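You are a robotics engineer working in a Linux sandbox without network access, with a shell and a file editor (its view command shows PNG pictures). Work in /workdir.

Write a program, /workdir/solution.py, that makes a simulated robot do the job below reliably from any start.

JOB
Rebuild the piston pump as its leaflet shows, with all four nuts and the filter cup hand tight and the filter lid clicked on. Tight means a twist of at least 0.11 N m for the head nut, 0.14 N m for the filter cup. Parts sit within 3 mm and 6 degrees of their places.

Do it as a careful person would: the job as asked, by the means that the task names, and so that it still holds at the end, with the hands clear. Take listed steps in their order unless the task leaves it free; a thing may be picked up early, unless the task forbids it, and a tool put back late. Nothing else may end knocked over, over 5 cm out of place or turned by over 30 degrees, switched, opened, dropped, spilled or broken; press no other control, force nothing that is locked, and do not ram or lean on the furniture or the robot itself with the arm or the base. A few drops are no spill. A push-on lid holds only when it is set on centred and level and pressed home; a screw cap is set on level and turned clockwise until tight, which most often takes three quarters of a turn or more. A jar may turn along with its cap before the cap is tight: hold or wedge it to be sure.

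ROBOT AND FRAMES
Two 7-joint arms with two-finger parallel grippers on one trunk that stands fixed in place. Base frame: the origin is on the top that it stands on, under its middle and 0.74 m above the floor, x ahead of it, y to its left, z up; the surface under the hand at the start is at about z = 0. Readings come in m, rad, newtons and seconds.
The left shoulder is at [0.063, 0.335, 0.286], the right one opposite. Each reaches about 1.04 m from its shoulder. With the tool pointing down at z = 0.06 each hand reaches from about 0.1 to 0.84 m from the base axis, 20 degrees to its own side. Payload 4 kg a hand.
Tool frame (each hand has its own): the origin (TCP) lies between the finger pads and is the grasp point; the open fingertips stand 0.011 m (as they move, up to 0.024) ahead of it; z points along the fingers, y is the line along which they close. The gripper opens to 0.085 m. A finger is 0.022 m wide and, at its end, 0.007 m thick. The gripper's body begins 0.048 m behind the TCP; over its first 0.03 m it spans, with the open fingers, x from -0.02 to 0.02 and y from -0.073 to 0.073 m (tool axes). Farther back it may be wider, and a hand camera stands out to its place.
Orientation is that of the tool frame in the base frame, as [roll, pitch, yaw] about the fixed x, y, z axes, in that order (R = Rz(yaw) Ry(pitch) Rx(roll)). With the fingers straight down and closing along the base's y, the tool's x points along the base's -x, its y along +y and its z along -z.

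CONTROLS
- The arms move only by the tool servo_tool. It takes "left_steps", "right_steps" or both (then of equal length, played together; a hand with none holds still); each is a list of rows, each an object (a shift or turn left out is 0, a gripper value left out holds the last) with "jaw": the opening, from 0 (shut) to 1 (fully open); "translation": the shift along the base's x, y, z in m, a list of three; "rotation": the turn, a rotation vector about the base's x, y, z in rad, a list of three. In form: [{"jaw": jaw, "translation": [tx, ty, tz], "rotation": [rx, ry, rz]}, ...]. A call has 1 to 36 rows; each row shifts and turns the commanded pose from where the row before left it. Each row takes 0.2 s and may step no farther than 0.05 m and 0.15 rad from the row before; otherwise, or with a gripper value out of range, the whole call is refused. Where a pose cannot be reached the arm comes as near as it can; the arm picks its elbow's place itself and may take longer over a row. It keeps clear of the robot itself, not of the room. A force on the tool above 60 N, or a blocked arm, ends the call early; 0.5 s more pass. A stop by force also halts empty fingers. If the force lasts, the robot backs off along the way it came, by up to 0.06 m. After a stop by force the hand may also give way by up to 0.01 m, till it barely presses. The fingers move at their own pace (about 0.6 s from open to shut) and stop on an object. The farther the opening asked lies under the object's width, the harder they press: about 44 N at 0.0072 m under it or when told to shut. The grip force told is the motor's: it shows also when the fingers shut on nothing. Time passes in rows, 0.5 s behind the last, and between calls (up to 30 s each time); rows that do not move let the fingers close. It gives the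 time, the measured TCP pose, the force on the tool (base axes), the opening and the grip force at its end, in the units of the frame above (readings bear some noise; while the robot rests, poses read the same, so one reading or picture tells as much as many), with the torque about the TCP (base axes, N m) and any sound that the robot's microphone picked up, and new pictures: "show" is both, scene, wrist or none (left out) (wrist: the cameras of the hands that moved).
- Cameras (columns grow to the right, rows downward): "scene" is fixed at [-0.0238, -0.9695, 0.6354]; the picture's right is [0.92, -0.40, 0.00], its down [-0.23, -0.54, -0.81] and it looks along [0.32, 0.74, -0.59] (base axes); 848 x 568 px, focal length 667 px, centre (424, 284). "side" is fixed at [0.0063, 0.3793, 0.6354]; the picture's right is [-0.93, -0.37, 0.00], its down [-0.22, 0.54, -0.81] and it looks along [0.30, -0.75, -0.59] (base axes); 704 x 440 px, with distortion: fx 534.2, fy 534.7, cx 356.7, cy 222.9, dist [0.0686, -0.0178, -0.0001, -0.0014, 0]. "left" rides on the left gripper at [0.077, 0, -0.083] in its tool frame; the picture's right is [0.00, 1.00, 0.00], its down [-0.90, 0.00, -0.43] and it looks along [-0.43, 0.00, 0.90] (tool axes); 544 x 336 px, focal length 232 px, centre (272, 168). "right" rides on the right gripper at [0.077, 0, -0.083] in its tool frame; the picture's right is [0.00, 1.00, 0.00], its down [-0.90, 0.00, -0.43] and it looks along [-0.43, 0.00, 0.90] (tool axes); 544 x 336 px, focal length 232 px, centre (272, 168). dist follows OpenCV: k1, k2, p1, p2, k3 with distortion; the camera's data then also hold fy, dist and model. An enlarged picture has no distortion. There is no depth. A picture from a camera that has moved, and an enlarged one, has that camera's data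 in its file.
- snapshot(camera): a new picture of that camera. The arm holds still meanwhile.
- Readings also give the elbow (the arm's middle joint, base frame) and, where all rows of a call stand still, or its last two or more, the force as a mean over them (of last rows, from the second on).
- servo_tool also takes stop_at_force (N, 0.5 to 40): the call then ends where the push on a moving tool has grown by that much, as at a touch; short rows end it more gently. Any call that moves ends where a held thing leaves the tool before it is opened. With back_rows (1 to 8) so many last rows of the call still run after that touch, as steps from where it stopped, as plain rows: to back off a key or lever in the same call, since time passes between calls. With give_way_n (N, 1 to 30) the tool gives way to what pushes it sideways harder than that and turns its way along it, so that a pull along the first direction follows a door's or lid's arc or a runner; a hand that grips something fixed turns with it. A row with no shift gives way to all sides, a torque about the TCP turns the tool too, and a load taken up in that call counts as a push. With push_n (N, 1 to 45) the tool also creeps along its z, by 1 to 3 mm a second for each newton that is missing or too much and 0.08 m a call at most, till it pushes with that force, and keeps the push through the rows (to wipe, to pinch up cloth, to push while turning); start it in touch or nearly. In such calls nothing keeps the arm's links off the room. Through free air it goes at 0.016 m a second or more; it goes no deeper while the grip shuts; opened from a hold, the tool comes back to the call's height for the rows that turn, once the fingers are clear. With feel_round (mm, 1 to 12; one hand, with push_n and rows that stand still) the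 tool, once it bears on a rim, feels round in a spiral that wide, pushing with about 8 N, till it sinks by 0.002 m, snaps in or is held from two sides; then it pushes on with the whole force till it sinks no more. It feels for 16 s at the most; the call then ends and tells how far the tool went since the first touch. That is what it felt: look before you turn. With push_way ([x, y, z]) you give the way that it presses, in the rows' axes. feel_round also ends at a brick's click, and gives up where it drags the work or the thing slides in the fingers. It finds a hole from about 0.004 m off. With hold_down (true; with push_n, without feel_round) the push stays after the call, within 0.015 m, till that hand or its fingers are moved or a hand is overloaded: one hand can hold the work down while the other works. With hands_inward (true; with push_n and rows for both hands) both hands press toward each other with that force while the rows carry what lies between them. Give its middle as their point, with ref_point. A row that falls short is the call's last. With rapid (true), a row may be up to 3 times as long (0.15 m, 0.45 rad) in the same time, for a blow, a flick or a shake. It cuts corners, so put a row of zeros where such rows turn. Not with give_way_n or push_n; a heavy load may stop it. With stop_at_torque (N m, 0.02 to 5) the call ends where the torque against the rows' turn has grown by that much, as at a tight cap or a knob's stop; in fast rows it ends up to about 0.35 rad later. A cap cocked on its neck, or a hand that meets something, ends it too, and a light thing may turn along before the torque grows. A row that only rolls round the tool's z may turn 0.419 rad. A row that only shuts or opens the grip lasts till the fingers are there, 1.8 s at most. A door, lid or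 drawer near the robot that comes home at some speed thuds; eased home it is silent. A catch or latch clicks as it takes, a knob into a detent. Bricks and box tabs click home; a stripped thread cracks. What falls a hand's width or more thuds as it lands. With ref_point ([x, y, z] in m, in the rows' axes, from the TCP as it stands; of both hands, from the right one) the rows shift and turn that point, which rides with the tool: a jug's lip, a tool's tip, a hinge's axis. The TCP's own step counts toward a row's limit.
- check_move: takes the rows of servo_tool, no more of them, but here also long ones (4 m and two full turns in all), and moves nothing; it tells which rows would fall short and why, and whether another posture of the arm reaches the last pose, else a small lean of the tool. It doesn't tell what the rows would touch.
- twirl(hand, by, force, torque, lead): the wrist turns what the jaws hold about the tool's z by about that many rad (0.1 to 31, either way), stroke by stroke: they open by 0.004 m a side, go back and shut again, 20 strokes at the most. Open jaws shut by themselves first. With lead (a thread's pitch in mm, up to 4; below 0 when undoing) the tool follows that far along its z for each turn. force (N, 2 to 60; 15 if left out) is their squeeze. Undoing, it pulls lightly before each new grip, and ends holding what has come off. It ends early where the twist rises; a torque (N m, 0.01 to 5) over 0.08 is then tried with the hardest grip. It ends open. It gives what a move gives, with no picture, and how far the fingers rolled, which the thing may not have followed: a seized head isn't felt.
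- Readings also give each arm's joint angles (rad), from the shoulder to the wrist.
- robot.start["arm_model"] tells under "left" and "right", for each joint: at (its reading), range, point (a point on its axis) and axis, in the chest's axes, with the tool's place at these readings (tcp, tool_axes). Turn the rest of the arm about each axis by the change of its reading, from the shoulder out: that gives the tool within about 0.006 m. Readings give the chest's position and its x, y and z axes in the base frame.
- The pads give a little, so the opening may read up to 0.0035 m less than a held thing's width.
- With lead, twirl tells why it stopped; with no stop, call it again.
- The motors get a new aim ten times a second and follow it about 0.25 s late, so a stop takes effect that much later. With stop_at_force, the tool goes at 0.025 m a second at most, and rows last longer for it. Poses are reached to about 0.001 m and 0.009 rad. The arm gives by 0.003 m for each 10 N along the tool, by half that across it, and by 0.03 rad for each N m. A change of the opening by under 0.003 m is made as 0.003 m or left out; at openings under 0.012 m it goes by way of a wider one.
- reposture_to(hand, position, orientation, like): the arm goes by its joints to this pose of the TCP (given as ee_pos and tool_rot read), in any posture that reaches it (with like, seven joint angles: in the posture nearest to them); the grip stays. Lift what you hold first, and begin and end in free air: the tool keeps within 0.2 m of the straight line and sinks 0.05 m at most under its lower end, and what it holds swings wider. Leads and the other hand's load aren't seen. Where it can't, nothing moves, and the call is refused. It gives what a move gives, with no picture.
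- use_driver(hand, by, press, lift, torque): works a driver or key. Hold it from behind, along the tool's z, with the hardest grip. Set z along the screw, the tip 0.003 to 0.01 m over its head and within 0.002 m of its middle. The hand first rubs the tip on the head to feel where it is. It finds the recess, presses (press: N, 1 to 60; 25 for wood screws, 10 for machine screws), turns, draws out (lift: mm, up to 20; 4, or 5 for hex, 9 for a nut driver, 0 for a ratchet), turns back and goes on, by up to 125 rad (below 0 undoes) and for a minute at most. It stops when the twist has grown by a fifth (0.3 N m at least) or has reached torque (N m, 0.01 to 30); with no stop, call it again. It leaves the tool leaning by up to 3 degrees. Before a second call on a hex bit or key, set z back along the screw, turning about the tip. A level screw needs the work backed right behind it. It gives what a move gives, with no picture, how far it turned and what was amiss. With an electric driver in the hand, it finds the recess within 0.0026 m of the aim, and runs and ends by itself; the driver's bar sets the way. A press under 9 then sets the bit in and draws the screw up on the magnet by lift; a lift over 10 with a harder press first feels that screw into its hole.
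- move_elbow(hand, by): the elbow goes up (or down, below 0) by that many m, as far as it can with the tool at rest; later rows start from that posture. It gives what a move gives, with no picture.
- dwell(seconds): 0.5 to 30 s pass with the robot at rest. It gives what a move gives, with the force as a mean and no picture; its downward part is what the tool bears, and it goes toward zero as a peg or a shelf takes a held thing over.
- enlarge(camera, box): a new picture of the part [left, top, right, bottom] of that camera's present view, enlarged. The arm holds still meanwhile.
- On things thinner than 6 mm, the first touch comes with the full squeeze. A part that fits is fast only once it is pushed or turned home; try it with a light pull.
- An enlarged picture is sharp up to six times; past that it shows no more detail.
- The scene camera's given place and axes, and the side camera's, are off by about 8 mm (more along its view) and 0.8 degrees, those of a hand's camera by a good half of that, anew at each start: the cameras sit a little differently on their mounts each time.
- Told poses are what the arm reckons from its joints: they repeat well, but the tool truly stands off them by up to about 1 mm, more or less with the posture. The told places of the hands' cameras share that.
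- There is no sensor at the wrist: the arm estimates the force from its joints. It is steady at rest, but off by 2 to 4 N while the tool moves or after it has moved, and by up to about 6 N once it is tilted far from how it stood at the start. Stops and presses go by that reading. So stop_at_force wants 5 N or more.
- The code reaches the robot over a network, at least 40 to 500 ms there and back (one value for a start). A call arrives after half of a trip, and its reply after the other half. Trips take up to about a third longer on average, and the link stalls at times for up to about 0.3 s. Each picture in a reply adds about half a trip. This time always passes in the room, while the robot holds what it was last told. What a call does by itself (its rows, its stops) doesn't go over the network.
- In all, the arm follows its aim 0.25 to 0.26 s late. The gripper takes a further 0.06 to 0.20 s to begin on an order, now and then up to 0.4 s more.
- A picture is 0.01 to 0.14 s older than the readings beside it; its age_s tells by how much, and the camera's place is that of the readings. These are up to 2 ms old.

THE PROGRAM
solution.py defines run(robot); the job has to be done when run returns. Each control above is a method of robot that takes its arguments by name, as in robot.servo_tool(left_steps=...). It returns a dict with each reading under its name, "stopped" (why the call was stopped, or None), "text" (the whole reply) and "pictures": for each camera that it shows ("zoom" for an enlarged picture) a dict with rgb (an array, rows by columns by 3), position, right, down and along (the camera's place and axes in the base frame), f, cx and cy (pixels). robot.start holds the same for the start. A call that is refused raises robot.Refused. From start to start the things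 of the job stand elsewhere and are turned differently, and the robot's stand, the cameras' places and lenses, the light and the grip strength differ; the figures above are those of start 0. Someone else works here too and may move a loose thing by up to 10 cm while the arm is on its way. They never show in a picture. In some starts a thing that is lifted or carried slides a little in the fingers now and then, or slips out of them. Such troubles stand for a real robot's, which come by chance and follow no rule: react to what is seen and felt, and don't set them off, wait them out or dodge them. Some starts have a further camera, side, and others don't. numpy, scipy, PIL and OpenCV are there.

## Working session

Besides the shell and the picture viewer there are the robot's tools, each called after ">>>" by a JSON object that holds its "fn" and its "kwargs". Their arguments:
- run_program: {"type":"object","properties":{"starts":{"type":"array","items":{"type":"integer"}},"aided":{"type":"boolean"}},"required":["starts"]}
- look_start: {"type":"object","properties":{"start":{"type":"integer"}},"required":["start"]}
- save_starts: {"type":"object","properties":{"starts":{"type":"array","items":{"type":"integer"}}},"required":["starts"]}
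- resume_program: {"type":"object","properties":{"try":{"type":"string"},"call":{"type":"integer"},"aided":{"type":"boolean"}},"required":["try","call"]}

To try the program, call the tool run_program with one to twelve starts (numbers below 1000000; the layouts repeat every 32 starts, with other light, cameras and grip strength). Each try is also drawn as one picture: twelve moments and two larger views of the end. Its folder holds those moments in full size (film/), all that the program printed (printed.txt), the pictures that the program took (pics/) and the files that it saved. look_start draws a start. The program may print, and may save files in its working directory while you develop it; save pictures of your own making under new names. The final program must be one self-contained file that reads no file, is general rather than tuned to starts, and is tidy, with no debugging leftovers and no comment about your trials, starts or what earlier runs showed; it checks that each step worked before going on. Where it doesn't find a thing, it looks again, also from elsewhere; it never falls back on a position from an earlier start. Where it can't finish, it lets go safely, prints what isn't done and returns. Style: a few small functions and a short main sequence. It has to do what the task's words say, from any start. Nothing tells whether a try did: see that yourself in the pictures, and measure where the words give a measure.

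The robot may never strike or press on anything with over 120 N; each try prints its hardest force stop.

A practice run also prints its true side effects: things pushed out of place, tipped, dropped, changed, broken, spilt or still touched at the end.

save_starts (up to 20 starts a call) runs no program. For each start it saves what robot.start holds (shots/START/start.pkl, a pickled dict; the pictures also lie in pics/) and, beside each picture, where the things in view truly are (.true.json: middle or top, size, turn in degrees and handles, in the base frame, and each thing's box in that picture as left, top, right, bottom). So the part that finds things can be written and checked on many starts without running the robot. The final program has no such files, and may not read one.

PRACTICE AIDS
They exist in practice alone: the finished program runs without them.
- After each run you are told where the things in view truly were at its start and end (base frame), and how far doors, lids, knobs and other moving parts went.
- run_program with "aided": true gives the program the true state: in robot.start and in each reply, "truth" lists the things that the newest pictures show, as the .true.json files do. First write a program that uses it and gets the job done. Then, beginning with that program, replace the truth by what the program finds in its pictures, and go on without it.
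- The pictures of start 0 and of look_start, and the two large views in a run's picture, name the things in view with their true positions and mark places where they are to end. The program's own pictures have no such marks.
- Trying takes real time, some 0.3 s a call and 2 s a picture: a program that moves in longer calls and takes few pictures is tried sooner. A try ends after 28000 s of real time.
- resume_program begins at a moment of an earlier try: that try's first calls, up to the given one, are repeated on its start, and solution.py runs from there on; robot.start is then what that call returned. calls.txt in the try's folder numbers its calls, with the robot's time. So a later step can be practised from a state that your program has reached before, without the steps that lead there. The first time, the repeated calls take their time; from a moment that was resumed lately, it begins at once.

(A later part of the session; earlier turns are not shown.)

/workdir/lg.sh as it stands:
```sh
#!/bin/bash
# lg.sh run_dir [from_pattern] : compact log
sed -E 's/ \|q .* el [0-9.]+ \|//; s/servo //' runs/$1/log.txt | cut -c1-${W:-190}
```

```bash
cd /workdir; cat src/f_job.py
```

```text
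# ---------------------------------------------------------------- the bench

# Polar stations (wrist distance, bearing, lean) from which the hand camera sees the whole bench.
SURVEY = [(290, -1.55, 0), (300, -0.9, 0), (370, -0.72, 0.33), (370, -0.2, 0.3), (300, -0.25, 0), (300, 0.4, 0),
          (363, 0.33, 0.33), (345, 0.8, 0.47), (389, 1.28, 0.3), (300, 1.05, 0), (270, 1.72, 0)]
WIDE = (136, 32, 408, 200)
HOVER = 60


class Bench:
    """What the robot knows of the pump and the things round it, and how the hand moves among them."""

    def __init__(self, arm):
        self.arm, self.pump, self.things, self.surveys = arm, Thing(CRANKCASE, None), [], 0
        self.load = None        # the thing in the fingers, with its pose in the tool frame
        self.fixed, self.calibrated = [POLE], False

    def survey(self):
        """Looks the whole bench over, each time from other places than the last."""
        for _ in range(4):
            turn, height = ((0, 400), (-0.22, 370), (0.2, 385))[self.surveys % 3]
            self.surveys += 1
            views = self.sweep(turn, height)
            if self.find_pump(views) and (self.calibrated or self.calibrate(views)):
                leaflet = find_leaflet(views, self.pump.where)
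                for view in views:
                    view.screens += leaflet + [self.pump, POLE]
                self.things = leaflet + find(views, PARTS) + find(views, [NUT_BLOCK]) + find(views, [PISTON_BLOCK])
                return
        raise Trouble("the crankcase was not found")

    def sweep(self, turn, height):
        arm, views = self.arm, []
        arm.swing(arm.raised(arm.station(), height))
        for radius, way, lean in SURVEY[::1 if arm.station()[1] < 0 else -1]:
            arm.swing((radius, min(way + turn, 1.72), height, 0, lean))
            views.append(arm.picture(WIDE))
        return views

    def find_pump(self, views):
        found = [thing for thing in find(views, [self.pump.kind]) if thing.score > 0.3]
        if found:
            turn = 0 if self.pump.where is None else round(wrap(self.pump.yaw - found[0].yaw) / np.pi) * np.pi
            self.pump.where = moved(found[0].where, turn=turn * UP)
        return bool(found)

    def calibrate(self, views):
        """Finds how the camera sits on the hand, from views of the crankcase all round."""
        arm, pump = self.arm, self.pump
        for roll, height in ((2.0, 250), (0, 190), (-2.0, 250)):
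            goal = arm.polar(hand_pose(pump.where[:3, 3] + height * UP, bearing(pump.middle - arm.shoulder) + roll))
            arm.swing(arm.raised(goal, arm.tool[2, 3]), goal)
            views.append(arm.picture((136, 52, 408, 220)))
        showing = [view for view in views if view.shows(pump.where[None, :3, 3])[0]]
        mount, where, _ = fit_mount(showing, pump.kind.shape, pump.where)
        self.calibrated = all(refine([view], pump.kind.shape, where, FLAT, (2,))[1] > 0.3 for view in views[-3:])
        if self.calibrated:
            arm.mount, pump.where = mount, where
            for view in views:
                view.camera = view.told @ mount
        return self.calibrated

    def best(self, kind):
        """The likeliest thing of this kind. Those far from the pump may belong to another kit."""
        def rank(thing):
            return thing.score - max(norm(thing.middle[:2] - self.pump.middle[:2]) - 330, 0) / 600
        found = [thing for thing in self.things if thing.kind is kind and rank(thing) > 0.33]
        return max(found, key=rank, default=None)

    def gaps(self, points, but=None):
        """How far the points keep from the bench's top and from each thing near them."""
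        low, high = points.min(0), points.max(0)
        things = [thing for thing in self.things + self.fixed + [self.pump] if thing is not but
                  and (thing.score > 0.45 or thing.kind is LEAFLET)
                  and norm(np.clip(thing.middle, low, high) - thing.middle) < thing.kind.shape.radius + 25]
        return np.array([low[2]] + [thing.distance(points) for thing in things])

    def travel(self, goal, opening=None):
        """Moves to the pose over everything in the way, and comes down to it feeling for what isn't known."""
        arm = self.arm
        points = hand_points(round(max(arm.width, opening or 0)))
        if self.load:
            points = np.r_[points, self.load.corners]
        for height in range(int(self.pump.corners[:, 2].max() + points[:, 2].max()) + 18, 400, 30):
            ends = arm.raised(arm.station(), height), arm.raised(arm.polar(goal), height)
            if all(self.gaps(apply(tool, points)).min() > 15 for tool in arm.arc(ends)):
                break
        arrived = arm.swing(*ends, opening=opening)
        if arrived and ends[1][2] > goal[2, 3] + 5:
            arrived = arm.swing(arm.polar(goal), stop_at_force=14)
        self.check_load()
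        if not arrived or norm((goal - arm.tool)[:3, 3]) > 12:
            raise Trouble("the hand's way was blocked")

    def check_load(self):
        if self.load and not self.arm.holds(self.load.width(np.eye(4))):
            name, self.load = self.load.kind.name, None
            raise Trouble(f"the {name} left the fingers")

    def release(self):
        self.load = None
        self.arm.grip(self.arm.width + 9)

    def measure_load(self):
        """Looks how the load sits in the fingers, in which it may have slid and turned. Gives the tool's pose."""
        self.check_load()
        kind, expected = self.load.kind, Thing(self.load.kind, self.arm.tool @ self.load.where)
        view = self.arm.close_up(expected.corners, 8)
        where, score = refine([view], kind.shape, search(view, kind.shape, [expected.where], 5))
        tilted, tilted_score = refine([view], kind.shape, where, FREE)
        if max(score, tilted_score) < 0.6:
            slid = [moved(expected.where, -drop * UP, turn * view.tool[:3, 1])
                    for drop in np.arange(0, 18, 2) for turn in (0, -0.1, 0.1, -0.22, 0.22)]
            tilted, tilted_score = max(refine([view], kind.shape, search(view, kind.shape, slid, 6), FREE),
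                                       (tilted, tilted_score), key=lambda fit: fit[1])
        tilt = norm(turn_between(where, tilted)[:2])
        if tilted_score > score + (0.04 if tilt > 0.01 + 0.5 / kind.shape.radius else 0.2):
            where, score = tilted, tilted_score
        if score < 0.33:
            raise Trouble(f"the {kind.name} was not recognised in the fingers")
        self.load.where = inv(view.tool) @ where
        return view.tool

    def measure_pump(self, *screens):
        """Fits the pump's pose from close by and gives the view. Where it has been moved, finds it again."""
        arm, pump = self.arm, self.pump
        top = pump.kind.shape.high[2]
        view = arm.close_up(apply(pump.where, [(*corner, z) for corner in DECK for z in (top - 84, top + 10)]), 10)
        view.screens += screens
        where, score = refine([view], pump.kind.shape, search(view, pump.kind.shape, [pump.where], 6))
        view.screens = view.screens[:1]
        if score > 0.4:
            pump.where = where
            return view
        arm.swing(arm.raised(arm.station(), 340))
        if not self.find_pump([arm.picture((70, 0, 474, 250))]):
            self.survey()


# ---------------------------------------------------------------- picking up

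def grasps(thing):
    """Tool poses with the fingers on both sides of an upright thing. A leaning finger holds with its lower corner."""
    kind = thing.kind
    for spin in np.arange(0, 6.2, min(kind.period, np.pi / 2) or np.pi / 12):
        for lean in (0, 0.12, -0.12, 0.22, -0.22, 0.3, -0.3, 0.38, -0.38, 0.46, 0.54, 0.62, 0.7):
            tips = hand_pose(apply(thing.where, (kind.tips + 5 * abs(np.sin(lean))) * UP), thing.yaw + spin, lean)
            yield tips @ pose((np.clip(20 * lean, -6, 6), 0, -fingertip(thing.width(tips))))


def choose(bench, options, but=None):
    """Of these options (tool pose, opening, cost), the one that is easiest for the arm and clearest of other things."""
    arm, ranked = bench.arm, []
    for tool, opening, cost in options:
        cost += arm.strain(tool) + norm(turn_between(arm.tool, tool))
        if cost < 100:
            gaps = bench.gaps(apply(tool, hand_points(round(opening))), but)
            cost += min((np.maximum(14 - gaps[1:], 0) ** 2).sum() / 12, 60) + 100 * (gaps.min() < 0.5)
            ranked.append((cost, tool))
    for cost, tool in sorted(ranked, key=lambda entry: entry[0])[:12]:
        if cost < 100 and arm.reaches(arm.polar(tool)):
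            return tool
    raise Trouble("the hand finds no way to the place")


def recognise(bench, thing):
    """Makes sure of a thing on the bench from close by. Gives the tool's pose."""
    view = bench.arm.close_up(thing.corners, 13)
    view.screens.append(bench.pump)
    thing.where = identify([view], thing.kind, thing.middle, thing.yaw, 10).where
    where, score = refine([view], thing.kind.shape, thing.where)
    if score < 0.42 or norm((where - thing.where)[:3, 3]) > 6:
        bench.things.remove(thing)
        raise Trouble(f"the {thing.kind.name} is not where it was seen")
    return view.tool


def pick(bench, thing):
    """Hovers over the thing and takes it. Where a finger meets something, it tries another way round."""
    arm, kind, blocked, above = bench.arm, thing.kind, [], None

    def option(tool):
        width = thing.width(tool)
        return tool, min(width + 12, OPEN), 15 * (width > 70) + sum(15 * (tool[:3, 1] @ way) ** 4 for way in blocked)

    for _ in range(8):
        tool = choose(bench, map(option, grasps(thing)), thing)
        width, opening = thing.width(tool), option(tool)[1]
        if above is None or norm(turn_between(above, tool)) > 0.6:
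            bench.travel(moved(tool, HOVER * UP), opening)
            above = recognise(bench, thing)
            continue
        arm.glide(moved(tool, 25 * UP), above)
        if arm.shift(-25 * UP, step=5, stop_at_force=8) or arm.tool[2, 3] < tool[2, 3] + 1.5:
            arm.grip(width - 12)
            if arm.holds(width):
                spin = 0 if kind.period == np.pi else wrap(yaw_of(tool) - thing.yaw)
                bench.load = Thing(kind, inv(tool) @ thing.where @ pose(turn=spin * UP))
                bench.things.remove(thing)
                bench.fixed += [thing] if kind is PLATE else []     # its rest stays there
                arm.shift(40 * UP, step=15)
                return bench.check_load()
            arm.grip(opening)
        arm.shift(HOVER * UP)
        above, blocked = None, blocked + [tool[:3, 1]]
    raise Trouble(f"the {kind.name} could not be gripped")


def free_spots(bench):
    """The places round the pump that have most room and are easy to reach."""
    grid = bench.pump.where[:3, 3] * (1, 1, 0) + list(itertools.product(range(-200, 141, 20), range(-260, 261, 20), [0]))
    grid = [at for at in grid if 300 < norm((at - bench.arm.shoulder)[:2]) < 540]
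    things = bench.things + bench.fixed + [bench.pump]
    return sorted(grid, key=lambda at: -min(thing.distance([at + 5 * UP]) for thing in things if thing.score > 0.3))[:6]


def set_down(bench):
    """Stands the load on a free spot of the bench, so that it can be gripped anew."""
    arm, load = bench.arm, bench.load
    bench.measure_load()
    tool = choose(bench, [(load.kind.resting(at, yaw) @ inv(load.where), arm.width + 9, rank)
                          for rank, at in enumerate(free_spots(bench)) for yaw in np.arange(12) * np.pi / 6])
    bench.travel(moved(tool, 20 * UP))
    bench.measure_load()
    arm.shift(-((arm.tool @ load.where)[2, 3] + 4) * UP, step=2, stop_at_force=6)
    bench.check_load()
    bench.things.append(Thing(load.kind, arm.tool @ load.where))
    bench.release()
    arm.shift(HOVER * UP, step=10)


# ---------------------------------------------------------------- putting together

@dataclass
class Step:
    kind: Kind
    seat: tuple             # where the part's foot ends, in the pump's frame
    entry: float            # the foot's height where it first meets the pump
    release: float          # and where the fingers let go
    fasten: object = None
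    put_in: bool = False


def placing_pose(bench, step, height):
    """The tool pose that puts the load's foot over its seat at this height."""
    tools = [bench.pump.where @ pose((*step.seat[:2], height), turn * UP) @ inv(bench.load.where) for turn in (0, np.pi)]
    return min(tools, key=lambda tool: bench.arm.strain(tool) + norm(turn_between(bench.arm.tool, tool)))


def fetch(bench, step):
    """Gets the step's part into the fingers, in a grip with which it can be put in."""
    for _ in range(5):
        if not bench.load:
            if not bench.best(step.kind):
                raise Trouble(f"no {step.kind.name} was found")
            pick(bench, bench.best(step.kind))
        tool = placing_pose(bench, step, step.release)
        if bench.arm.strain(tool) < 100 and bench.gaps(apply(tool, hand_points(round(bench.arm.width) + 9))).min() > -0.5:
            return
        set_down(bench)
    raise Trouble(f"the {step.kind.name} cannot be held so that it goes in")


def bring(bench, step):
    """Carries the load to the pump and lines it up just over its place."""
    arm, clear = bench.arm, max(bench.pump.kind.shape.high[2] + 16, step.entry + 10)
    for _ in range(4):
        above = placing_pose(bench, step, clear)
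        bench.travel(moved(above, -60 * heading(yaw_of(above))))
        tool = bench.measure_load()
        if bench.measure_pump(Thing(step.kind, tool @ bench.load.where)):
            break
    else:
        raise Trouble("the pump was not recognised")
    above = placing_pose(bench, step, clear)
    arm.glide(above, tool)
    arm.glide(placing_pose(bench, step, step.entry + 4), above, stop_at_force=10)
    line_up(bench, step, step.entry + 4)


def line_up(bench, step, height):
    """Corrects the hand's pose until the load is seen straight over its seat."""
    for _ in range(4):
        tool = bench.measure_load()
        goal = placing_pose(bench, step, height)
        shift, turn = (goal - tool)[:3, 3], turn_between(tool, goal)
        if norm(shift[:2]) < 0.45 and norm(turn) * step.kind.shape.radius < 0.6:
            return
        bench.arm.shift(0.8 * shift, 0.8 * turn)


def lower(bench, step):
    """Lowers the load into its place, feeling round for the way where it catches."""
    arm, overrun = bench.arm, 0 if step.kind in (PISTON, FILTER) else 3

    def gap():
        bench.check_load()
        return (inv(bench.pump.where) @ arm.tool @ bench.load.where)[2, 3] - step.release

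    for attempt in range(4):
        free = arm.shift(-min(gap() + overrun, 8) * UP, step=1, stop_at_force=7)
        if free and gap() > 4:
            free = arm.shift((3 - gap()) * UP, step=5, stop_at_force=12)
        if free and gap() + overrun > 1:
            arm.shift(-(gap() + overrun) * UP, step=1, stop_at_force=7)
        bench.measure_load()
        guided = step.entry - step.release - 12        # from here on it slides home by itself
        if gap() < max(2, min(guided, 8 + 12 * attempt)):
            return
        if gap() > guided:
            arm.play([{}, {}], push_n=9, feel_round=3, push_way=[0, 0, -1])
        else:
            arm.shift(4 * UP)
            line_up(bench, step, gap() + step.release)
    raise Trouble(f"the {step.kind.name} does not go into its place")


def seen_on_pump(bench, step):
    """Draws the hand back and gives the part as it is seen over its seat, or None."""
    arm, kind, shape = bench.arm, step.kind, step.kind.shape
    for turn in (0, 0.9, -0.9):
        seat = bench.pump.where @ pose(step.seat)
        goal = hand_pose(apply(seat, (0, 0, max(step.entry - step.seat[2], 10) + 75)), yaw_of(arm.tool) + turn)
        if turn or norm((goal - arm.tool)[:2, 3]) > 30:
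            bench.travel(choose(bench, [(moved(goal, turn=k * UP), arm.width, 0) for k in (0, 2, -2)]))
        else:
            arm.shift(max(goal[2, 3] - arm.tool[2, 3], 0) * UP)
        view = bench.measure_pump(Thing(kind, seat))
        if view:
            if kind is PISTON:       # only its crown shows in the bore
                shape = Shape([(kind.shape.solids[0][0], kind.shape.high[2] - 0.2, kind.shape.high[2])])
            else:
                view.screens.append(bench.pump)
            guesses = [bench.pump.where @ pose((*step.seat[:2], height), spin * UP)
                       for height in np.arange(step.seat[2], step.entry + 3, 1.5)
                       for spin in np.arange(6 if kind is NUT else 1) * np.pi / 18]
            where, score = refine([view], shape, search(view, shape, guesses, 1), reaches=(3, 2, 2))
            if score > 0.3 and norm(apply(inv(bench.pump.where), where[:3, 3])[:2] - step.seat[:2]) < 2.5:
                return Thing(kind, where)


def screw_down(bench, step, part):
    """Turns the part clockwise, stroke by stroke, until the twist rises or it pries the fingers apart."""
    arm, kind = bench.arm, step.kind
    pitch, flats, tips = (1.0, np.pi / 3, 9) if kind is NUT else (1.5, 0.01, 15)
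    run_in, turned = (step.release - step.seat[2] - 0.8) / pitch * 2 * np.pi, 0
    way, size = bearing(part.middle - arm.shoulder), part.width(part.where)

    def gripping(roll):
        foot = bench.pump.where[2, 3] + max(step.release - turned / (2 * np.pi) * pitch, step.seat[2])
        return np.r_[arm.polar(hand_pose(part.where[:3, 3], 0))[:2], foot + tips + fingertip(size), roll, 0]

    def first_roll():
        return 2.7 - (way + 2.7 - part.yaw + turned) % flats

    arm.swing(arm.raised(gripping(first_roll()), arm.tool[2, 3]), opening=size + 8)
    arm.swing(gripping(first_roll()), stop_at_force=12)
    while turned < run_in + 5 * np.pi:
        arm.grip(size - 12)
        width, roll = arm.width, arm.station()[3]
        if not arm.holds(size):
            raise Trouble(f"the {kind.name} could not be gripped for turning")
        while roll > -2.4:
            turn = min(roll + 2.7, max(run_in - turned, 0.65))
            arm.shift(-turn / (2 * np.pi) * pitch * UP, -turn * UP, swing=0.21, stop_at_torque=0.35)
            turned, roll = turned + roll - arm.station()[3], arm.station()[3]
            if arm.twist > 0.4 or (kind is NUT and arm.width > width + 0.45):
                return arm.grip(size + 8)
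        arm.grip(size + 8)
        goal = arm.from_polar(*gripping(first_roll()))
        arm.shift((goal - arm.tool)[:3, 3], (first_roll() - arm.station()[3]) * UP, swing=0.21)
    raise Trouble(f"the {kind.name} does not get tight")


def press_home(bench, step, part):
    """Presses on the lid's middle with the shut fingertips until it clicks."""
    arm = bench.arm
    top = apply(part.where, (0, 0, 18))
    bench.travel(hand_pose(top + (fingertip(0) + 12) * UP, yaw_of(arm.tool)), 0)
    for force in (32, 40):
        arm.shift(-30 * UP, step=1.6, stop_at_force=force)
        if "snap" in arm.reading["text"].partition("heard")[2]:
            return
        arm.shift(15 * UP, step=5)
    raise Trouble("the lid did not click")


STEPS = ([Step(CYLINDER, (0, 0, 50), 134, 50), Step(PISTON, (0, 0, 24), 55, 42), Step(PLATE, (0, 0, 94), 134, 94)]
         + [Step(VALVE, (*pocket, 98), 102, 98) for pocket in POCKETS] + [Step(HEAD, (0, 0, 102), 134, 102)]
         + [Step(NUT, (*stud, 122), 134, 128, screw_down) for stud in STUDS]
         + [Step(CUP, (0, 0, 128), 137, 133, screw_down), Step(FILTER, (0, 0, 139), 158, 141.5),
            Step(LID, (0, 0, 153), 158, 154, press_home)])


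def install(bench, step):
    """Puts the step's part in, unless it is there already, fastens it and checks that it sits in its place."""
    def height_of(part):
        if not part:
            step.put_in = False
            raise Trouble(f"the {step.kind.name} is not seen on the pump")
        return part.where[2, 3] - bench.pump.where[2, 3]

    if not step.put_in:
        fetch(bench, step)
        bring(bench, step)
        lower(bench, step)
        bench.release()
        step.put_in = True
    part = seen_on_pump(bench, step)
    if height_of(part) > (step.release if step.fasten else step.seat[2]) + 2.5:
        step.put_in = False
        bench.things.append(part)
        pick(bench, part)
        raise Trouble(f"the {step.kind.name} caught on its way down")
    if step.fasten:
        step.fasten(bench, step, part)
        part = seen_on_pump(bench, step)
        if height_of(part) > step.seat[2] + 2.5:
            raise Trouble(f"the {step.kind.name} is not down on its seat")
    bench.pump.add(Thing(step.kind, bench.pump.where @ pose(step.seat, (part.yaw - bench.pump.yaw) * (step.kind is NUT) * UP)))


def persevere(bench, step):
    """Does the step. After trouble it looks the bench over and tries again."""
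    for _ in range(5):
        try:
            return install(bench, step)
        except Trouble as trouble:
            print(f"Trying again: {trouble}.")
            if not bench.load and not step.put_in:
                bench.arm.grip(OPEN)
                bench.survey()
    install(bench, step)


def park(arm):
    """Swings the idle arm out of the way."""
    here = arm.raised(arm.station(), 390) - (40, 0, 0, 0, 0)
    arm.swing(here, (400, 0.9, 400, here[3], 0))


def run(robot):
    bench, steps = Bench(Arm(robot, "right")), list(STEPS)
    try:
        park(Arm(robot, "left"))
        bench.survey()
        while steps:
            persevere(bench, steps[0])
            steps.pop(0)
    except (Trouble, robot.Refused) as trouble:
        print(f"Stopped: {trouble}. Not done: {', '.join(step.kind.name for step in steps)}.")
    bench.arm.swing(bench.arm.raised(bench.arm.station(), 320))
```

```bash
cd /workdir; ls -t dev | head -20; ls -t *.py | head; ls runs | tail -30; for f in $(ls -t dev/*.py | head -4); do echo "== $f"; cat $f; done
```

```text
p1.py
x2.py
x1.py
wrap.py
e1.py
sub.py
s2.py
s1.py
lib.py
cov.py
d3.py
d1.py
d2.py
c1.py
t4main.py
t2main.py
t3main.py
t1.py
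state15.py
t1main.py
hov.py
solution.py
vv.py
build.py
lay.py
summ.py
016_start15
017_start15
018_start15
019_start15
020_start15
021_start15
022_start32
022_start37
022_start41
022_start46
022_start52
022_start53
022_start58
022_start59
023_start66
023_start67
023_start72
023_start74
024_start66
024_start67
024_start72
024_start74
025_start66
025_start67
025_start69
025_start72
025_start74
025_start75
026_start67
027_start75
== dev/p1.py
from lib import *
D=pickle.load(open('/workdir/runs/027_start75/show.pkl','rb'))
DEF={
'disc valve':(dict(z0=1.2,bot=12.6,z1=13.8,top=13,z2=14.5,b=6,H=16.2),lambda z0,bot,z1,top,z2,b,H:Shape([(disc(15),z0,z1),(disc(b,sides=12),z2,H)],[(disc(top),z2,1),(disc(bot),0,-1)])),
'head nut':(dict(D=15,t0=0.3,t=1.6,A=15,H=16,hole=6.6,h2=6.6),lambda D,t0,t,A,H,hole,h2:Shape([(disc(A,sides=6),t,H),(disc(D),t0,t)],[(disc(hole,sides=16),H,1),(disc(h2,sides=16),0,-1)])),
'pleated filter':(dict(d=40.5,t0=0.3,t=2,t1=24,t2=25.7,hole=23),lambda d,t0,t,t1,t2,hole:Shape([(disc(42),t1,t2),(disc(d),t,t1),(disc(42),t0,t)],[(disc(hole),26,1),(disc(hole),0,-1)])),
'filter cup':(dict(z0=0.3,z1=29.7,d=44,h=12),lambda z0,z1,d,h:Shape([(disc(50),z0,z1)],[(disc(d),30,1),(disc(h),0,-1)])),
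'filter lid':(dict(z0=0.3,z1=14.5,d=22,H=18,h=51),lambda z0,z1,d,H,h:Shape([(disc(57),z0,z1)],[(disc(d),H,1),(disc(h),0,-1)])),
}
ims=[]
for name,(par,fn) in DEF.items():
    V=[];W=[];fr=[]
    for n,tilt,p,tool,lw in D['out']:
        if n!=name: continue
        v=View(p,D['mount'] if tilt=='right' else np.eye(4)); w=tool@lw
        v.screens.append(Thing(Kind('f',fingers(Thing(KINDS[name],lw).width(np.eye(4))),GREY),tool))
        sh=fn(**par)
        if tilt!='right':
            best=max((refine([v],sh,moved(w,(dx,0,dz)),(1,0,1,0,0,0),(8,6,4,3,2)) for dx in range(-8,9,2) for dz in range(-8,9,2)),key=lambda f:f[1]); w=best[0]
        else: w=refine([v],sh,search(v,sh,[w],3),FLAT)[0]
        V.append(v);W.append(w);fr.append(np.array((1,1,0,.1,.1,.1) if tilt=='right' else (1,1,1,.1,.1,.1)))
    keys=list(par)
    for reach in (5,4,3,3,2,2,2,2):
        sh0=fn(**par); Dv=[(fn(**{**par,k:par[k]+1e-4}).edges[:,:3]-sh0.edges[:,:3])/1e-4 for k in keys]; R=[];B=[]
        for i,(v,w) in enumerate(zip(V,W)):
            p,s,sh,a=edge_equations(v,sh0,w,reach); idx=[np.abs(sh0.edges[:,:3]-q).sum(1).argmin() for q in apply(inv(w),p)]
            E=np.zeros((len(p),6*len(V)));E[:,6*i:6*i+6]=np.c_[s,np.cross(p-w[:3,3],s)/sh0.radius]*fr[i]
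            R.append(np.c_[E,np.array([((d[idx]@w[:3,:3].T)*s).sum(1) for d in Dv]).T]);B.append(sh)
        R=np.vstack(R);B=np.concatenate(B);st=np.linalg.solve(R.T@R+np.eye(R.shape[1]),R.T@B)
        for i in range(len(V)): q=st[6*i:6*i+6]*fr[i]; W[i]=moved(W[i],q[:3],q[3:]/sh0.radius)
        for k,d in zip(keys,st[6*len(V):]): par[k]+=d
    sh=fn(**par); print(name,{k:round(float(x),2) for k,x in par.items()},[round(float(edge_equations(v,sh,w,2)[3]),2) for v,w in zip(V,W)])
    for v,w in list(zip(V,W))[:3]:
        im=v.rgb.astype(np.uint8).copy(); px=v.edges(sh,w)[1]; c=px.mean(0); h=np.abs(px-c).max()*1.25; k=190/h
        im=cv2.warpAffine((255*(im/255.)**0.7).astype(np.uint8),np.array([[k,0,190-k*c[0]],[0,k,190-k*c[1]]]),(380,380),flags=cv2.INTER_CUBIC)
        for p in (px-c)*k+190: cv2.circle(im,tuple((p*16).round().astype(int).tolist()),14,(0,255,0),-1,cv2.LINE_AA,4)
        ims.append(im)
mont(ims,6,'/tmp/m.jpg',330)
== dev/x2.py

def experiment(bench, step):
    arm = bench.arm; r = arm.robot; out = []
    P = np.array([380., -60, 300])
    R = np.array([[0, 0, 1.], [1, 0, 0], [0, -1, 0]]).T   # x up, z to -y
    R[:, 1] = np.cross(R[:, 2], R[:, 0])
    at = P + (0, 150 - 83, -77)
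    z = r.reposture_to(hand='left', position=list((at + (0, 100, 60)) / 1000), orientation=Rotation.from_matrix(R).as_euler('xyz').tolist())
    def left(by): return r.servo_tool(left_steps=[{'translation': list(np.array(by) / 4000)}] * 4)
    for kind in (VALVE, NUT, FILTER, CUP, LID, PISTON, PLATE, HEAD):
        t = bench.best(kind); pick(bench, t); home = arm.tool
        goal = hand_pose(P, -np.pi / 2); goal = moved(goal, P - apply(goal, bench.load.middle))
        bench.travel(goal); z = left((0, -100, -60))
        for tilt in (0, 0.6):
            if tilt: arm.shift((0, 0, 0), (tilt, 0, 0))
            mid = apply(arm.tool, bench.load.middle)
            lt = pose(np.array(z['left_ee_pos']) * 1000, Rotation.from_euler('xyz', z['left_tool_rot']).as_rotvec()) @ CAMERA
            q = apply(inv(lt), mid); c = q[:2] / q[2] * 232 + (272, 168); h = max(29, (kind.shape.radius + 12) * 232 / q[2])
            c[1] = max(c[1], h); box = np.r_[c - (1.62 * h, h), c + (1.62 * h, h)].round().astype(int).tolist()
            p = r.enlarge(camera='left', box=box)['pictures']['zoom']
            out.append((kind.name, tilt, p, arm.tool, bench.load.where)); cv2.imwrite('p_%s_%d.png' % (kind.name.split()[-1], tilt > 0), p['rgb'][..., ::-1])
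            v = arm.close_up(apply(arm.tool, bench.load.corners), 8); out.append((kind.name, 'right', SHOTS[-1], arm.tool, bench.load.where))
        left((0, 100, 60)); bench.travel(home); arm.shift(-40 * UP, step=5, stop_at_force=6); bench.release(); arm.shift(60 * UP)
        pickle.dump(dict(out=out, mount=arm.mount), open('show.pkl', 'wb'))
== dev/x1.py

def experiment(bench, step):
    arm = bench.arm; r = arm.robot
    def tr():
        z = r.enlarge(camera='scene', box=[250, 80, 650, 348]); cv2.imwrite('s%d.jpg' % r.n, z['pictures']['zoom']['rgb'][..., ::-1])
        z = r.enlarge(camera='right', box=[136, 52, 408, 220])
        for t in z.get('truth', []):
            if 'piston' in t['name']: log('   ', {k: t[k] for k in t if k != 'box'})
    tr(); arm.call('dwell', seconds=3); tr()
    for k in range(6):
        arm.shift(-6 * UP); tr()
== dev/wrap.py


# ================= development wrapper
import pickle, time, traceback, os
np.set_printoptions(suppress=True, precision=2, linewidth=220)
LOGF = open('log.txt', 'w'); SHOTS = []; NV = [0]; SPY = [None]
def log(*a): LOGF.write(' '.join(str(x) for x in a) + '\n'); LOGF.flush()
def print(*a): log('PRINT', *a)
class Spy:
    def __init__(s, r): s.r = r; s.start = r.start; s.Refused = r.Refused; s.n = 0; s.truth = []
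    def __getattr__(s, n):
        def f(**k):
            s.n += 1
            try: r = getattr(s.r, n)(**k)
            except s.Refused as e: log('REFUSED', n, e); raise
            if n == 'enlarge':
                s.truth = r.get('truth', []); SHOTS.append(dict(r['pictures']['zoom'], truth=s.truth))
            elif n == 'check_move':
                if 'fall short' in r['text']: log('  #%d' % s.n, 'check', r['text'][:300].replace('\n', ' | '))
            elif 'clock' in r:
                o = {a: b for a, b in k.items() if 'steps' not in a}
                extra = [l for l in r['text'].split('\n') if not l.startswith(('left', 'right_', 'chest', 'clock', 'right joints', 'truth'))]
                log('  #%d' % s.n, r['clock'], n[:5], len(k.get('right_steps', [])), o or '', np.array(r['right_ee_pos']) * 1e3, 'F', r['right_wrist_force'], 'Mz', r['right_moment'][2], 'w', '%.1f' % (r['right_gripper_width'] * 1e3), r['right_grasp_force'], '|q', np.array(r['right_joint angles']), 'el', r['right_elbow'][2], '|', *extra)
            return r
        return f
def show(v, shape, where, name):
    im = v.rgb.astype(np.uint8).copy()
    for p in v.edges(shape, where)[1]: cv2.circle(im, tuple((p * 16).round().astype(int).tolist()), 10, (0, 255, 0), -1, cv2.LINE_AA, 4)
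    NV[0] += 1; cv2.putText(im, '%d %s' % (NV[0], name), (4, 14), 0, 0.5, (255, 255, 0)); cv2.imwrite('v%03d.jpg' % NV[0], im[..., ::-1]); return NV[0]
def desc(w): return '%s yaw %.1f tilt %s' % (w[:3, 3], np.degrees(bearing(w[:, 0])), np.degrees(w[:2, 2]))
_refine = refine; LASTS = [0]
def refine(views, shape, where, freedom=LEVEL, reaches=(6, 4, 3, 2, 2)):
    w, s = _refine(views, shape, where, freedom, reaches)
    caller = __import__('sys')._getframe(1); who = caller.f_code.co_name
    if who in ('seen_on_pump', 'measure_pump', 'measure_load', 'recognise'):
        who += '(free)' if freedom is FREE else ''
        n = show(views[0], shape, w, who + ' %.2f' % s) if freedom is not FREE or s > 0.5 > LASTS[0] else ''
        LASTS[0] = s
        log(' fit', n, who, desc(w), 'score %.2f' % s)
    return w, s
_identify = identify
def identify(views, kind, at, yaw, reach):
    t = _identify(views, kind, at, yaw, reach)
    if __import__('sys')._getframe(1).f_code.co_name != 'find':
        log(' fit', 'hover', kind.name, desc(t.where), 'moved', t.middle - at, 'score %.2f' % t.score)
    return t
_survey = Bench.survey
def survey(self):
    a = len(SHOTS); log('SURVEY'); _survey(self)
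    pickle.dump(dict(shots=SHOTS[a:], mount=self.arm.mount), open('survey%d.pkl' % self.surveys, 'wb'))
    log(' mount', self.arm.mount[:3, 3], turn_between(np.eye(4), self.arm.mount) * 1e3, 'pump', desc(self.pump.where))
    for k in PARTS + [NUT_BLOCK, PISTON_BLOCK, LEAFLET]:
        log(' found', k.name, *['%.2f@%.0f,%.0f,%.0f%s' % (t.score, *t.middle, '' if t.where[2, 2] > .9 else '(tilted)') for t in self.things if t.kind is k and (t.score > 0.4 or k is LEAFLET)])
Bench.survey = survey
KK = {k.name: k for k in PARTS + [NUT_BLOCK, PISTON_BLOCK, LEAFLET]}
_persevere = persevere
def persevere(bench, step):
    i = [s is step for s in STEPS].index(True); sh = bench.pump.kind.shape
    log('STEP', i, step.kind.name, 'call', SPY[0].n, 'real %.0f' % (time.time() - T0)); del SHOTS[:]
    pickle.dump(dict(step=i, mount=bench.arm.mount, shoulder=bench.arm.shoulder, lens=bench.arm.lens, pump=(sh.solids, sh.marks, bench.pump.where), things=[(t.kind.name, t.where, t.score) for t in bench.things], surveys=bench.surveys), open('state%d.pkl' % i, 'wb'))
    try: return _persevere(bench, step)
    finally:
        if KEEP: pickle.dump(SHOTS, open('shots%d.pkl' % i, 'wb'))
_run = run; T0 = time.time()
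def run(robot):
    SPY[0] = robot = Spy(robot)
    try:
        if not RESUME: return _run(robot)
        S = pickle.loads(RESUME); arm = Arm.__new__(Arm); arm.robot, arm.side, arm.mount, arm.shoulder, arm.lens = robot, 'right', S['mount'], S['shoulder'], S['lens']
        arm.call('dwell', seconds=0.5); bench = Bench(arm); bench.calibrated, bench.surveys = True, S['surveys']
        bench.pump = Thing(replace(CRANKCASE, shape=Shape(*S['pump'][:2])), S['pump'][2]); bench.things = [Thing(KK[n], w, s) for n, w, s in S['things'] if n in KK]
        if 'experiment' in globals(): return experiment(bench, S['step'])
        for step in STEPS[S['step']:LAST]: persevere(bench, step)
    except Exception: log('CRASH', traceback.format_exc())
    finally: log('END real %.0f' % (time.time() - T0))
```

```bash
cd /workdir; cat st.sh; W=175 ./st.sh 025_start75 6 80 | cut -c1-175; W=175 ./st.sh 025_start75 10 70 | cut -c1-175
```

```text
#!/bin/bash
# st.sh run step [lines]: log of one step without survey moves
./lg.sh $1 | awk -v s="STEP $2 " -v e="STEP $(($2+1)) " 'index($0,e)==1{exit} index($0,s)==1{p=1} /^SURVEY/{q=1;if(p)print} /^ mount/{q=0} p&&!q' | grep -v "^ found" | sed -E "s/stopped in row ([0-9]+) \(right hand\): the (force|torque).*/STOP\1 \2/; s/\{'stop_at_force': ([0-9]+)\}/sf\1/; s/\{'stop_at_torque': ([0-9.]+)\}/st\1/; s/  +/ /g" | head -${3:-70}
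STEP 6 head nut call 189 real 403
 #191 294.4 7 [ 417.7 -279.4 164.7] F [0.9, 1.5, -0.9] Mz 0.22 w 25.5 0.0
 #192 298.1 2 sf14 [ 417.1 -278.9 90.4] F [0.5, 0.2, 0.2] Mz 0.41 w 25.5 0.0
 fit hover head nut [ 418.23 -278.92 0. ] yaw 30.1 tilt [0. 0.] moved [0.48 0.03 0. ] score 0.64
 fit 56 recognise [ 418.37 -279. -0.31] yaw 29.9 tilt [0. 0.] score 0.64
 #195 300.1 2 [ 418.3 -279.6 54.7] F [0.5, 0.3, -0.6] Mz 0.02 w 25.5 0.1
 #196 302.0 6 sf8 [ 418.6 -279.5 29.9] F [1.8, 0.5, 0.3] Mz 0.26 w 25.5 0.0
 #197 303.5 2 [ 418.7 -279.6 30.1] F [1.8, 0.5, 0.5] Mz 0.25 w 12.8 42.2
 #198 304.8 3 [ 418.8 -280.1 70.1] F [1.1, 0.6, -4.2] Mz 0.05 w 12.8 41.6
 #199 307.9 11 [261.8 -82.3 183.4] F [2.3, -0.7, -1.4] Mz 0.13 w 12.8 41.9
 fit 57 measure_load [261.76 -81.32 152.96] yaw 89.8 tilt [-0.09 0. ] score 0.61
 fit measure_load(free) [261.81 -81.54 152.72] yaw 89.9 tilt [-0.49 0.14] score 0.57
 fit 58 measure_pump [280.82 -52.76 0.76] yaw 89.8 tilt [0. 0.] score 0.50
 #202 309.8 2 [262.1 -23.8 183.8] F [1.2, -1.6, -3.0] Mz 0.14 w 12.8 41.6
 #203 311.1 1 sf10 [262.6 -24.1 169. ] F [0.8, -0.7, -0.9] Mz 0.46 w 12.8 42.0
 fit 59 measure_load [262.78 -23. 138.48] yaw 89.8 tilt [-0.15 0.09] score 0.63
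 fit measure_load(free) [262.9 -22.95 138.58] yaw 90.0 tilt [-0.7 0.2] score 0.66
 #205 312.4 1 [261.3 -24.3 169.5] F [2.3, -0.5, -1.1] Mz 0.25 w 12.8 41.5
 fit 60 measure_load [261.64 -22.82 139. ] yaw 90.0 tilt [-0.21 0.19] score 0.68
 fit measure_load(free) [261.73 -22.84 138.99] yaw 90.0 tilt [-0.71 0.2 ] score 0.66
 #207 315.2 9 sf7 [261.4 -24.4 162.2] F [1.3, 0.7, -0.1] Mz 0.12 w 12.8 42.2
 #208 317.4 7 sf7 [261.4 -25. 158.4] F [1.7, -0.5, -0.1] Mz 0.24 w 12.8 42.1 STOP7 force
 fit 61 measure_load [261.88 -24.06 127.79] yaw 90.0 tilt [-0.26 0.39] score 0.64
 fit measure_load(free) [261.88 -23.98 127.83] yaw 90.2 tilt [-0.18 0.23] score 0.69
 #210 319.1 2 [261.5 -24.1 158.4] F [1.3, -0.6, -1.3] Mz 0.17 w 22.0 0.1
 #211 320.2 2 [261.8 -24.2 209.4] F [1.7, -0.5, -1.1] Mz 0.08 w 22.0 0.0
 fit 62 measure_pump [280.78 -52.75 0.35] yaw 89.9 tilt [0. 0.] score 0.59
 fit 63 seen_on_pump [261.68 -24.02 127.09] yaw 89.6 tilt [0. 0.] score 0.66
 #213 324.4 15 [261.7 -24. 209.7] F [1.9, -0.4, 0.0] Mz 0.33 w 22.0 0.2
 #214 327.0 2 sf12 [261.3 -23.6 161.6] F [0.3, 0.4, -1.1] Mz 0.22 w 22.0 0.0
 #215 328.6 2 [261.6 -24.5 161.2] F [2.7, -1.8, 0.1] Mz 0.25 w 12.8 41.2
 #216 334.4 26 st0.35 [261.5 -24.6 160.1] F [0.6, -2.9, 0.9] Mz 0.24 w 13.3 41.9
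 #217 335.7 2 [261.7 -23.9 161.4] F [0.7, 0.3, -0.1] Mz 0.17 w 21.2 0.0
 #218 336.8 2 [261.1 -24.5 209.8] F [2.8, 1.7, -2.9] Mz 0.0 w 21.2 0.1
 fit 64 measure_pump [281.16 -52.47 0.19] yaw 89.7 tilt [0. 0.] score 0.45
 fit 65 seen_on_pump [262.17 -22.46 125.61] yaw 142.7 tilt [0. 0.] score 0.70
PRINT Trying again: the head nut is not down on its seat.
 #220 338.3 1 [261.2 -24.3 209.3] F [3.0, 1.6, -2.7] Mz -0.02 w 21.2 0.0
 fit 66 measure_pump [281.16 -52.55 0.24] yaw 89.7 tilt [0. 0.] score 0.47
 fit 67 seen_on_pump [262.18 -22.39 125.45] yaw 143.1 tilt [0. 0.] score 0.71
 #222 346.7 36 [262.7 -22.1 209.2] F [1.1, 0.7, -0.4] Mz 0.22 w 21.2 0.0
 #223 347.8 2 [263.2 -22.2 209.2] F [1.0, 0.1, -1.0] Mz 0.16 w 21.2 0.1
 #224 350.4 2 sf12 [261.3 -22.1 160.9] F [1.0, 0.6, -0.3] Mz 0.35 w 21.2 0.0
 #225 351.7 2 [262.1 -24.1 161.1] F [2.4, -2.4, 1.4] Mz 0.18 w 12.8 41.8
 #226 357.4 25 st0.35 [262. -23.7 160.1] F [1.6, -3.4, 0.2] Mz 0.26 w 12.8 42.3
 #227 358.7 2 [261.8 -21.9 161.1] F [1.8, -0.2, -0.8] Mz 0.09 w 21.2 0.1
 #228 364.4 25 [262.2 -22.2 160.9] F [0.5, 0.0, -0.2] Mz 0.21 w 21.2 0.1
 #229 365.7 2 [262.2 -24. 160.9] F [2.6, -1.7, -0.1] Mz 0.07 w 12.8 41.7
 #230 371.4 25 st0.35 [261.7 -23.9 159.9] F [2.6, -2.7, -1.2] Mz 0.11 w 12.8 41.6
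 #231 372.9 2 [261.6 -22. 161.2] F [1.3, 0.7, -1.0] Mz -0.11 w 21.2 0.2
 #232 378.6 25 [261.4 -21.9 158.8] F [1.3, -0.6, -0.2] Mz 0.07 w 21.2 0.1
 #233 379.9 2 [262.4 -24.1 159. ] F [2.8, -2.2, 0.3] Mz 0.17 w 12.8 41.3
 #234 385.6 25 st0.35 [261.8 -23.6 157.9] F [2.1, -2.8, -1.2] Mz 0.16 w 13.3 41.4
 #235 386.9 2 [261.3 -21.9 158.8] F [1.2, 0.3, -2.5] Mz 0.2 w 21.2 0.0
 #236 388.0 2 [261.8 -22.4 209.5] F [1.8, 1.2, -1.6] Mz 0.05 w 21.2 0.1
 fit 68 measure_pump [281.28 -52.66 0.17] yaw 89.7 tilt [0. 0.] score 0.49
 fit 69 seen_on_pump [262.3 -22.72 123.15] yaw 83.1 tilt [0. 0.] score 0.71
STEP 10 filter cup call 379 real 1117
 #381 708.8 4 [ 347.3 -218.4 174.6] F [1.8, 1.3, 0.3] Mz 0.14 w 62.3 0.1
 #382 712.8 2 sf14 [ 348.7 -217.3 93.2] F [2.7, 1.6, -1.5] Mz 0.26 w 62.3 0.1
 fit hover filter cup [ 348.5 -218.43 0. ] yaw -0.4 tilt [0. 0.] moved [ 0.44 -0.44 0. ] score 0.59
 fit 107 recognise [ 348.56 -218.13 -0.63] yaw -0.7 tilt [0. 0.] score 0.67
 #385 715.2 2 [ 348.4 -219.2 58.3] F [1.2, 0.4, -0.5] Mz 0.23 w 62.3 0.0
 #386 717.1 6 sf8 [ 347.7 -219. 33. ] F [2.1, 0.3, -1.1] Mz 0.17 w 62.3 0.0
 #387 718.7 2 [ 348.5 -219. 32.9] F [0.9, 0.5, -0.4] Mz 0.2 w 49.9 42.0
 #388 720.0 3 [ 348. -219.4 73.6] F [1.7, 0.8, -1.8] Mz -0.15 w 49.9 41.9
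 #389 722.5 9 [280.5 7.8 189.1] F [2.7, 0.9, -1.9] Mz 0.14 w 49.9 41.9
 fit 108 measure_load [281.42 8.58 155.04] yaw -90.9 tilt [0.03 0.4 ] score 0.62
 fit measure_load(free) [281.32 8.45 155.1 ] yaw -90.5 tilt [0.32 0.66] score 0.64
 fit 109 measure_pump [281.19 -53.24 1.6 ] yaw 90.0 tilt [0. 0.] score 0.60
 #392 724.6 3 [280.8 -55. 189.3] F [1.0, 0.9, -1.1] Mz 0.12 w 49.9 41.9
 #393 725.8 1 sf10 [281.1 -55.6 176.7] F [2.6, 0.5, -0.9] Mz 0.09 w 49.9 41.8
 fit 110 measure_load [281.5 -54.68 143.08] yaw -91.3 tilt [0.06 0.05] score 0.60
 fit measure_load(free) [281.41 -54.78 143.11] yaw -90.8 tilt [0.32 0.29] score 0.60
 #395 727.1 1 [281.2 -54.4 176.8] F [1.8, 0.1, -0.5] Mz 0.14 w 49.9 42.2
 fit 111 measure_load [281.69 -53.37 143.06] yaw -90.1 tilt [0.07 0.1 ] score 0.58
 fit measure_load(free) [281.61 -53.44 143.08] yaw -89.8 tilt [0.3 0.27] score 0.59
 fit measure_load(free) [281.59 -53.45 143.07] yaw -89.4 tilt [0.38 0.41] score 0.59
 #397 728.4 1 [281. -54.3 175.8] F [1.4, 0.4, 0.6] Mz 0.13 w 49.9 41.6
 fit 112 measure_load [281.69 -53.65 142.09] yaw -90.4 tilt [0.09 0.18] score 0.58
 fit measure_load(free) [281.62 -53.7 142.1 ] yaw -89.9 tilt [0.3 0.31] score 0.59
 fit measure_load(free) [281.61 -53.69 142.09] yaw -89.9 tilt [0.33 0.35] score 0.59
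 #399 729.7 1 [280.1 -53.6 176.6] F [0.2, -0.3, -2.1] Mz 0.0 w 49.9 41.1
 fit 113 measure_load [280.95 -52.79 142.81] yaw -89.7 tilt [-0.53 0.17] score 0.58
 fit measure_load(free) [280.82 -52.83 142.82] yaw -88.9 tilt [-0.13 0.27] score 0.59
 fit measure_load(free) [280.82 -52.81 142.8 ] yaw -89.2 tilt [-0.15 0.3 ] score 0.59
 #401 731.0 1 [280.6 -54.4 176.4] F [1.2, 1.0, -2.2] Mz 0.15 w 49.9 41.7
 #402 733.5 9 sf7 [280.9 -54. 168. ] F [1.3, 0.5, -1.0] Mz 0.37 w 49.9 41.9
 #403 734.8 3 sf7 [280.6 -54.2 166.8] F [0.8, 1.3, 1.7] Mz 0.37 w 49.9 41.2
 fit 114 measure_load [281.42 -53.07 132.92] yaw -89.2 tilt [-0.21 -0.25] score 0.55
 fit measure_load(free) [281.29 -53.11 132.91] yaw -88.8 tilt [ 0.17 -0.05] score 0.57
 fit measure_load(free) [281.28 -53.08 132.88] yaw -92.4 tilt [ 0.22 -0.06] score 0.57
 #405 736.7 2 [280.7 -54. 165.5] F [1.2, 1.8, 0.1] Mz 0.2 w 58.9 0.1
 #406 737.8 2 [280.5 -54.5 214.2] F [1.9, 0.0, -2.6] Mz -0.02 w 58.9 0.1
 fit 115 measure_pump [281.32 -53.23 1.67] yaw 90.0 tilt [0. 0.] score 0.49
 fit 116 seen_on_pump [281.24 -53.27 132.88] yaw 91.0 tilt [0. 0.] score 0.67
 #408 746.3 36 [281.2 -53.5 214.4] F [1.2, 1.3, -2.5] Mz 0.12 w 58.9 0.0
 #409 747.2 1 [281.1 -53.6 214.4] F [1.9, 1.1, -1.3] Mz 0.05 w 58.9 0.1
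 #410 749.7 1 sf12 [281.3 -52.7 169.7] F [1.2, 0.2, -0.1] Mz 0.21 w 58.9 0.1
 #411 751.2 2 [281.5 -53.3 171.2] F [1.2, -0.5, 2.8] Mz 0.12 w 49.9 41.6
 #412 757.0 26 st0.35 [281. -53.2 169.8] F [1.3, -0.1, -1.8] Mz 0.19 w 49.9 41.7
 #413 758.3 2 [281. -53.2 169.8] F [1.6, 0.4, -1.4] Mz 0.12 w 58.9 0.0
 #414 764.2 26 [280.8 -52.6 170.1] F [2.5, -0.7, -1.8] Mz 0.06 w 58.9 0.0
 #415 765.7 2 [281. -53. 170.7] F [3.7, -1.8, 0.3] Mz 0.17 w 49.6 42.1
 #416 771.6 26 st0.35 [281. -52.9 169.7] F [1.4, 0.7, -1.6] Mz 0.05 w 49.6 42.0
 #417 772.9 2 [281.1 -52.9 169.7] F [1.6, 0.8, -1.4] Mz 0.05 w 58.3 0.2
 #418 778.8 26 [281.3 -52.7 168.5] F [0.5, 0.8, -2.3] Mz 0.13 w 58.3 0.0
 #419 780.1 2 [281.6 -53.1 168.2] F [1.8, -0.3, -0.9] Mz -0.05 w 49.3 40.1
 #420 785.9 26 st0.35 [279.7 -54.3 167.3] F [2.7, -0.7, -1.5] Mz 0.1 w 49.3 40.1 STOP14 torque
 #421 790.0 13 st0.35 [279.9 -54. 167.2] F [2.2, 0.8, -1.1] Mz 0.05 w 49.3 40.2
 #422 791.3 2 [279.9 -53.9 167.1] F [1.3, 0.3, -1.5] Mz 0.15 w 58.0 0.1
 #423 797.2 26 [282.9 -54.5 167.3] F [-0.3, 1.1, -1.8] Mz 0.11 w 58.0 0.0
 #424 798.7 2 [282.8 -54.3 167.7] F [-1.3, 2.9, 0.0] Mz 0.11 w 49.6 41.6
 #425 800.8 7 st0.35 [282.3 -55.6 167.4] F [0.8, -1.5, -0.6] Mz 0.24 w 49.6 41.6
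 #426 802.3 4 st0.35 [281.2 -56. 167.3] F [-0.6, -4.3, 1.4] Mz 0.18 w 49.6 42.1
 #427 804.0 4 st0.35 [279.6 -55.5 167.3] F [-2.9, -2.8, 1.9] Mz 0.4 w 49.6 41.9
 #428 805.0 4 st0.35 [280.7 -54.5 167.1] F [2.5, 3.5, -0.2] Mz 0.01 w 49.9 42.1 STOP2 torque
 #429 806.1 4 st0.35 [279. -56. 167.3] F [-2.0, -2.7, 1.4] Mz -0.19 w 48.7 41.7 STOP3 torque
 #430 807.3 4 st0.35 [280.5 -54.6 167.2] F [2.5, 4.1, -1.5] Mz 0.06 w 49.9 41.8 STOP3 torque
 #431 808.5 4 st0.35 [278.7 -55.6 167.6] F [-2.3, 1.0, 0.6] Mz -0.03 w 49.6 41.6 STOP3 torque
 #432 809.7 4 st0.35 [279.9 -54.7 167.6] F [0.5, 0.4, -1.8] Mz 0.07 w 49.3 41.7 STOP3 torque
 #433 810.8 4 st0.35 [279.9 -54.6 167.6] F [1.1, 1.2, -1.0] Mz -0.05 w 49.9 41.2 STOP3 torque
 #434 811.9 4 st0.35 [279.8 -54.5 167.7] F [1.8, 1.5, -0.9] Mz -0.08 w 49.9 41.6 STOP3 torque
 #435 813.0 4 st0.35 [279.8 -54.5 167.8] F [2.4, 1.2, -1.2] Mz 0.02 w 49.3 42.0 STOP3 torque
 #436 814.1 4 st0.35 [278.9 -54.2 167.9] F [-0.6, 2.7, -0.9] Mz 0.1 w 49.9 41.4 STOP3 torque
 #437 815.3 4 st0.35 [279.5 -54. 167.9] F [1.3, 1.1, -0.5] Mz -0.11 w 49.6 41.5 STOP3 torque
 #438 816.5 4 st0.35 [279.1 -53.5 168. ] F [0.9, 0.3, -0.5] Mz 0.11 w 49.6 41.6 STOP3 torque
```

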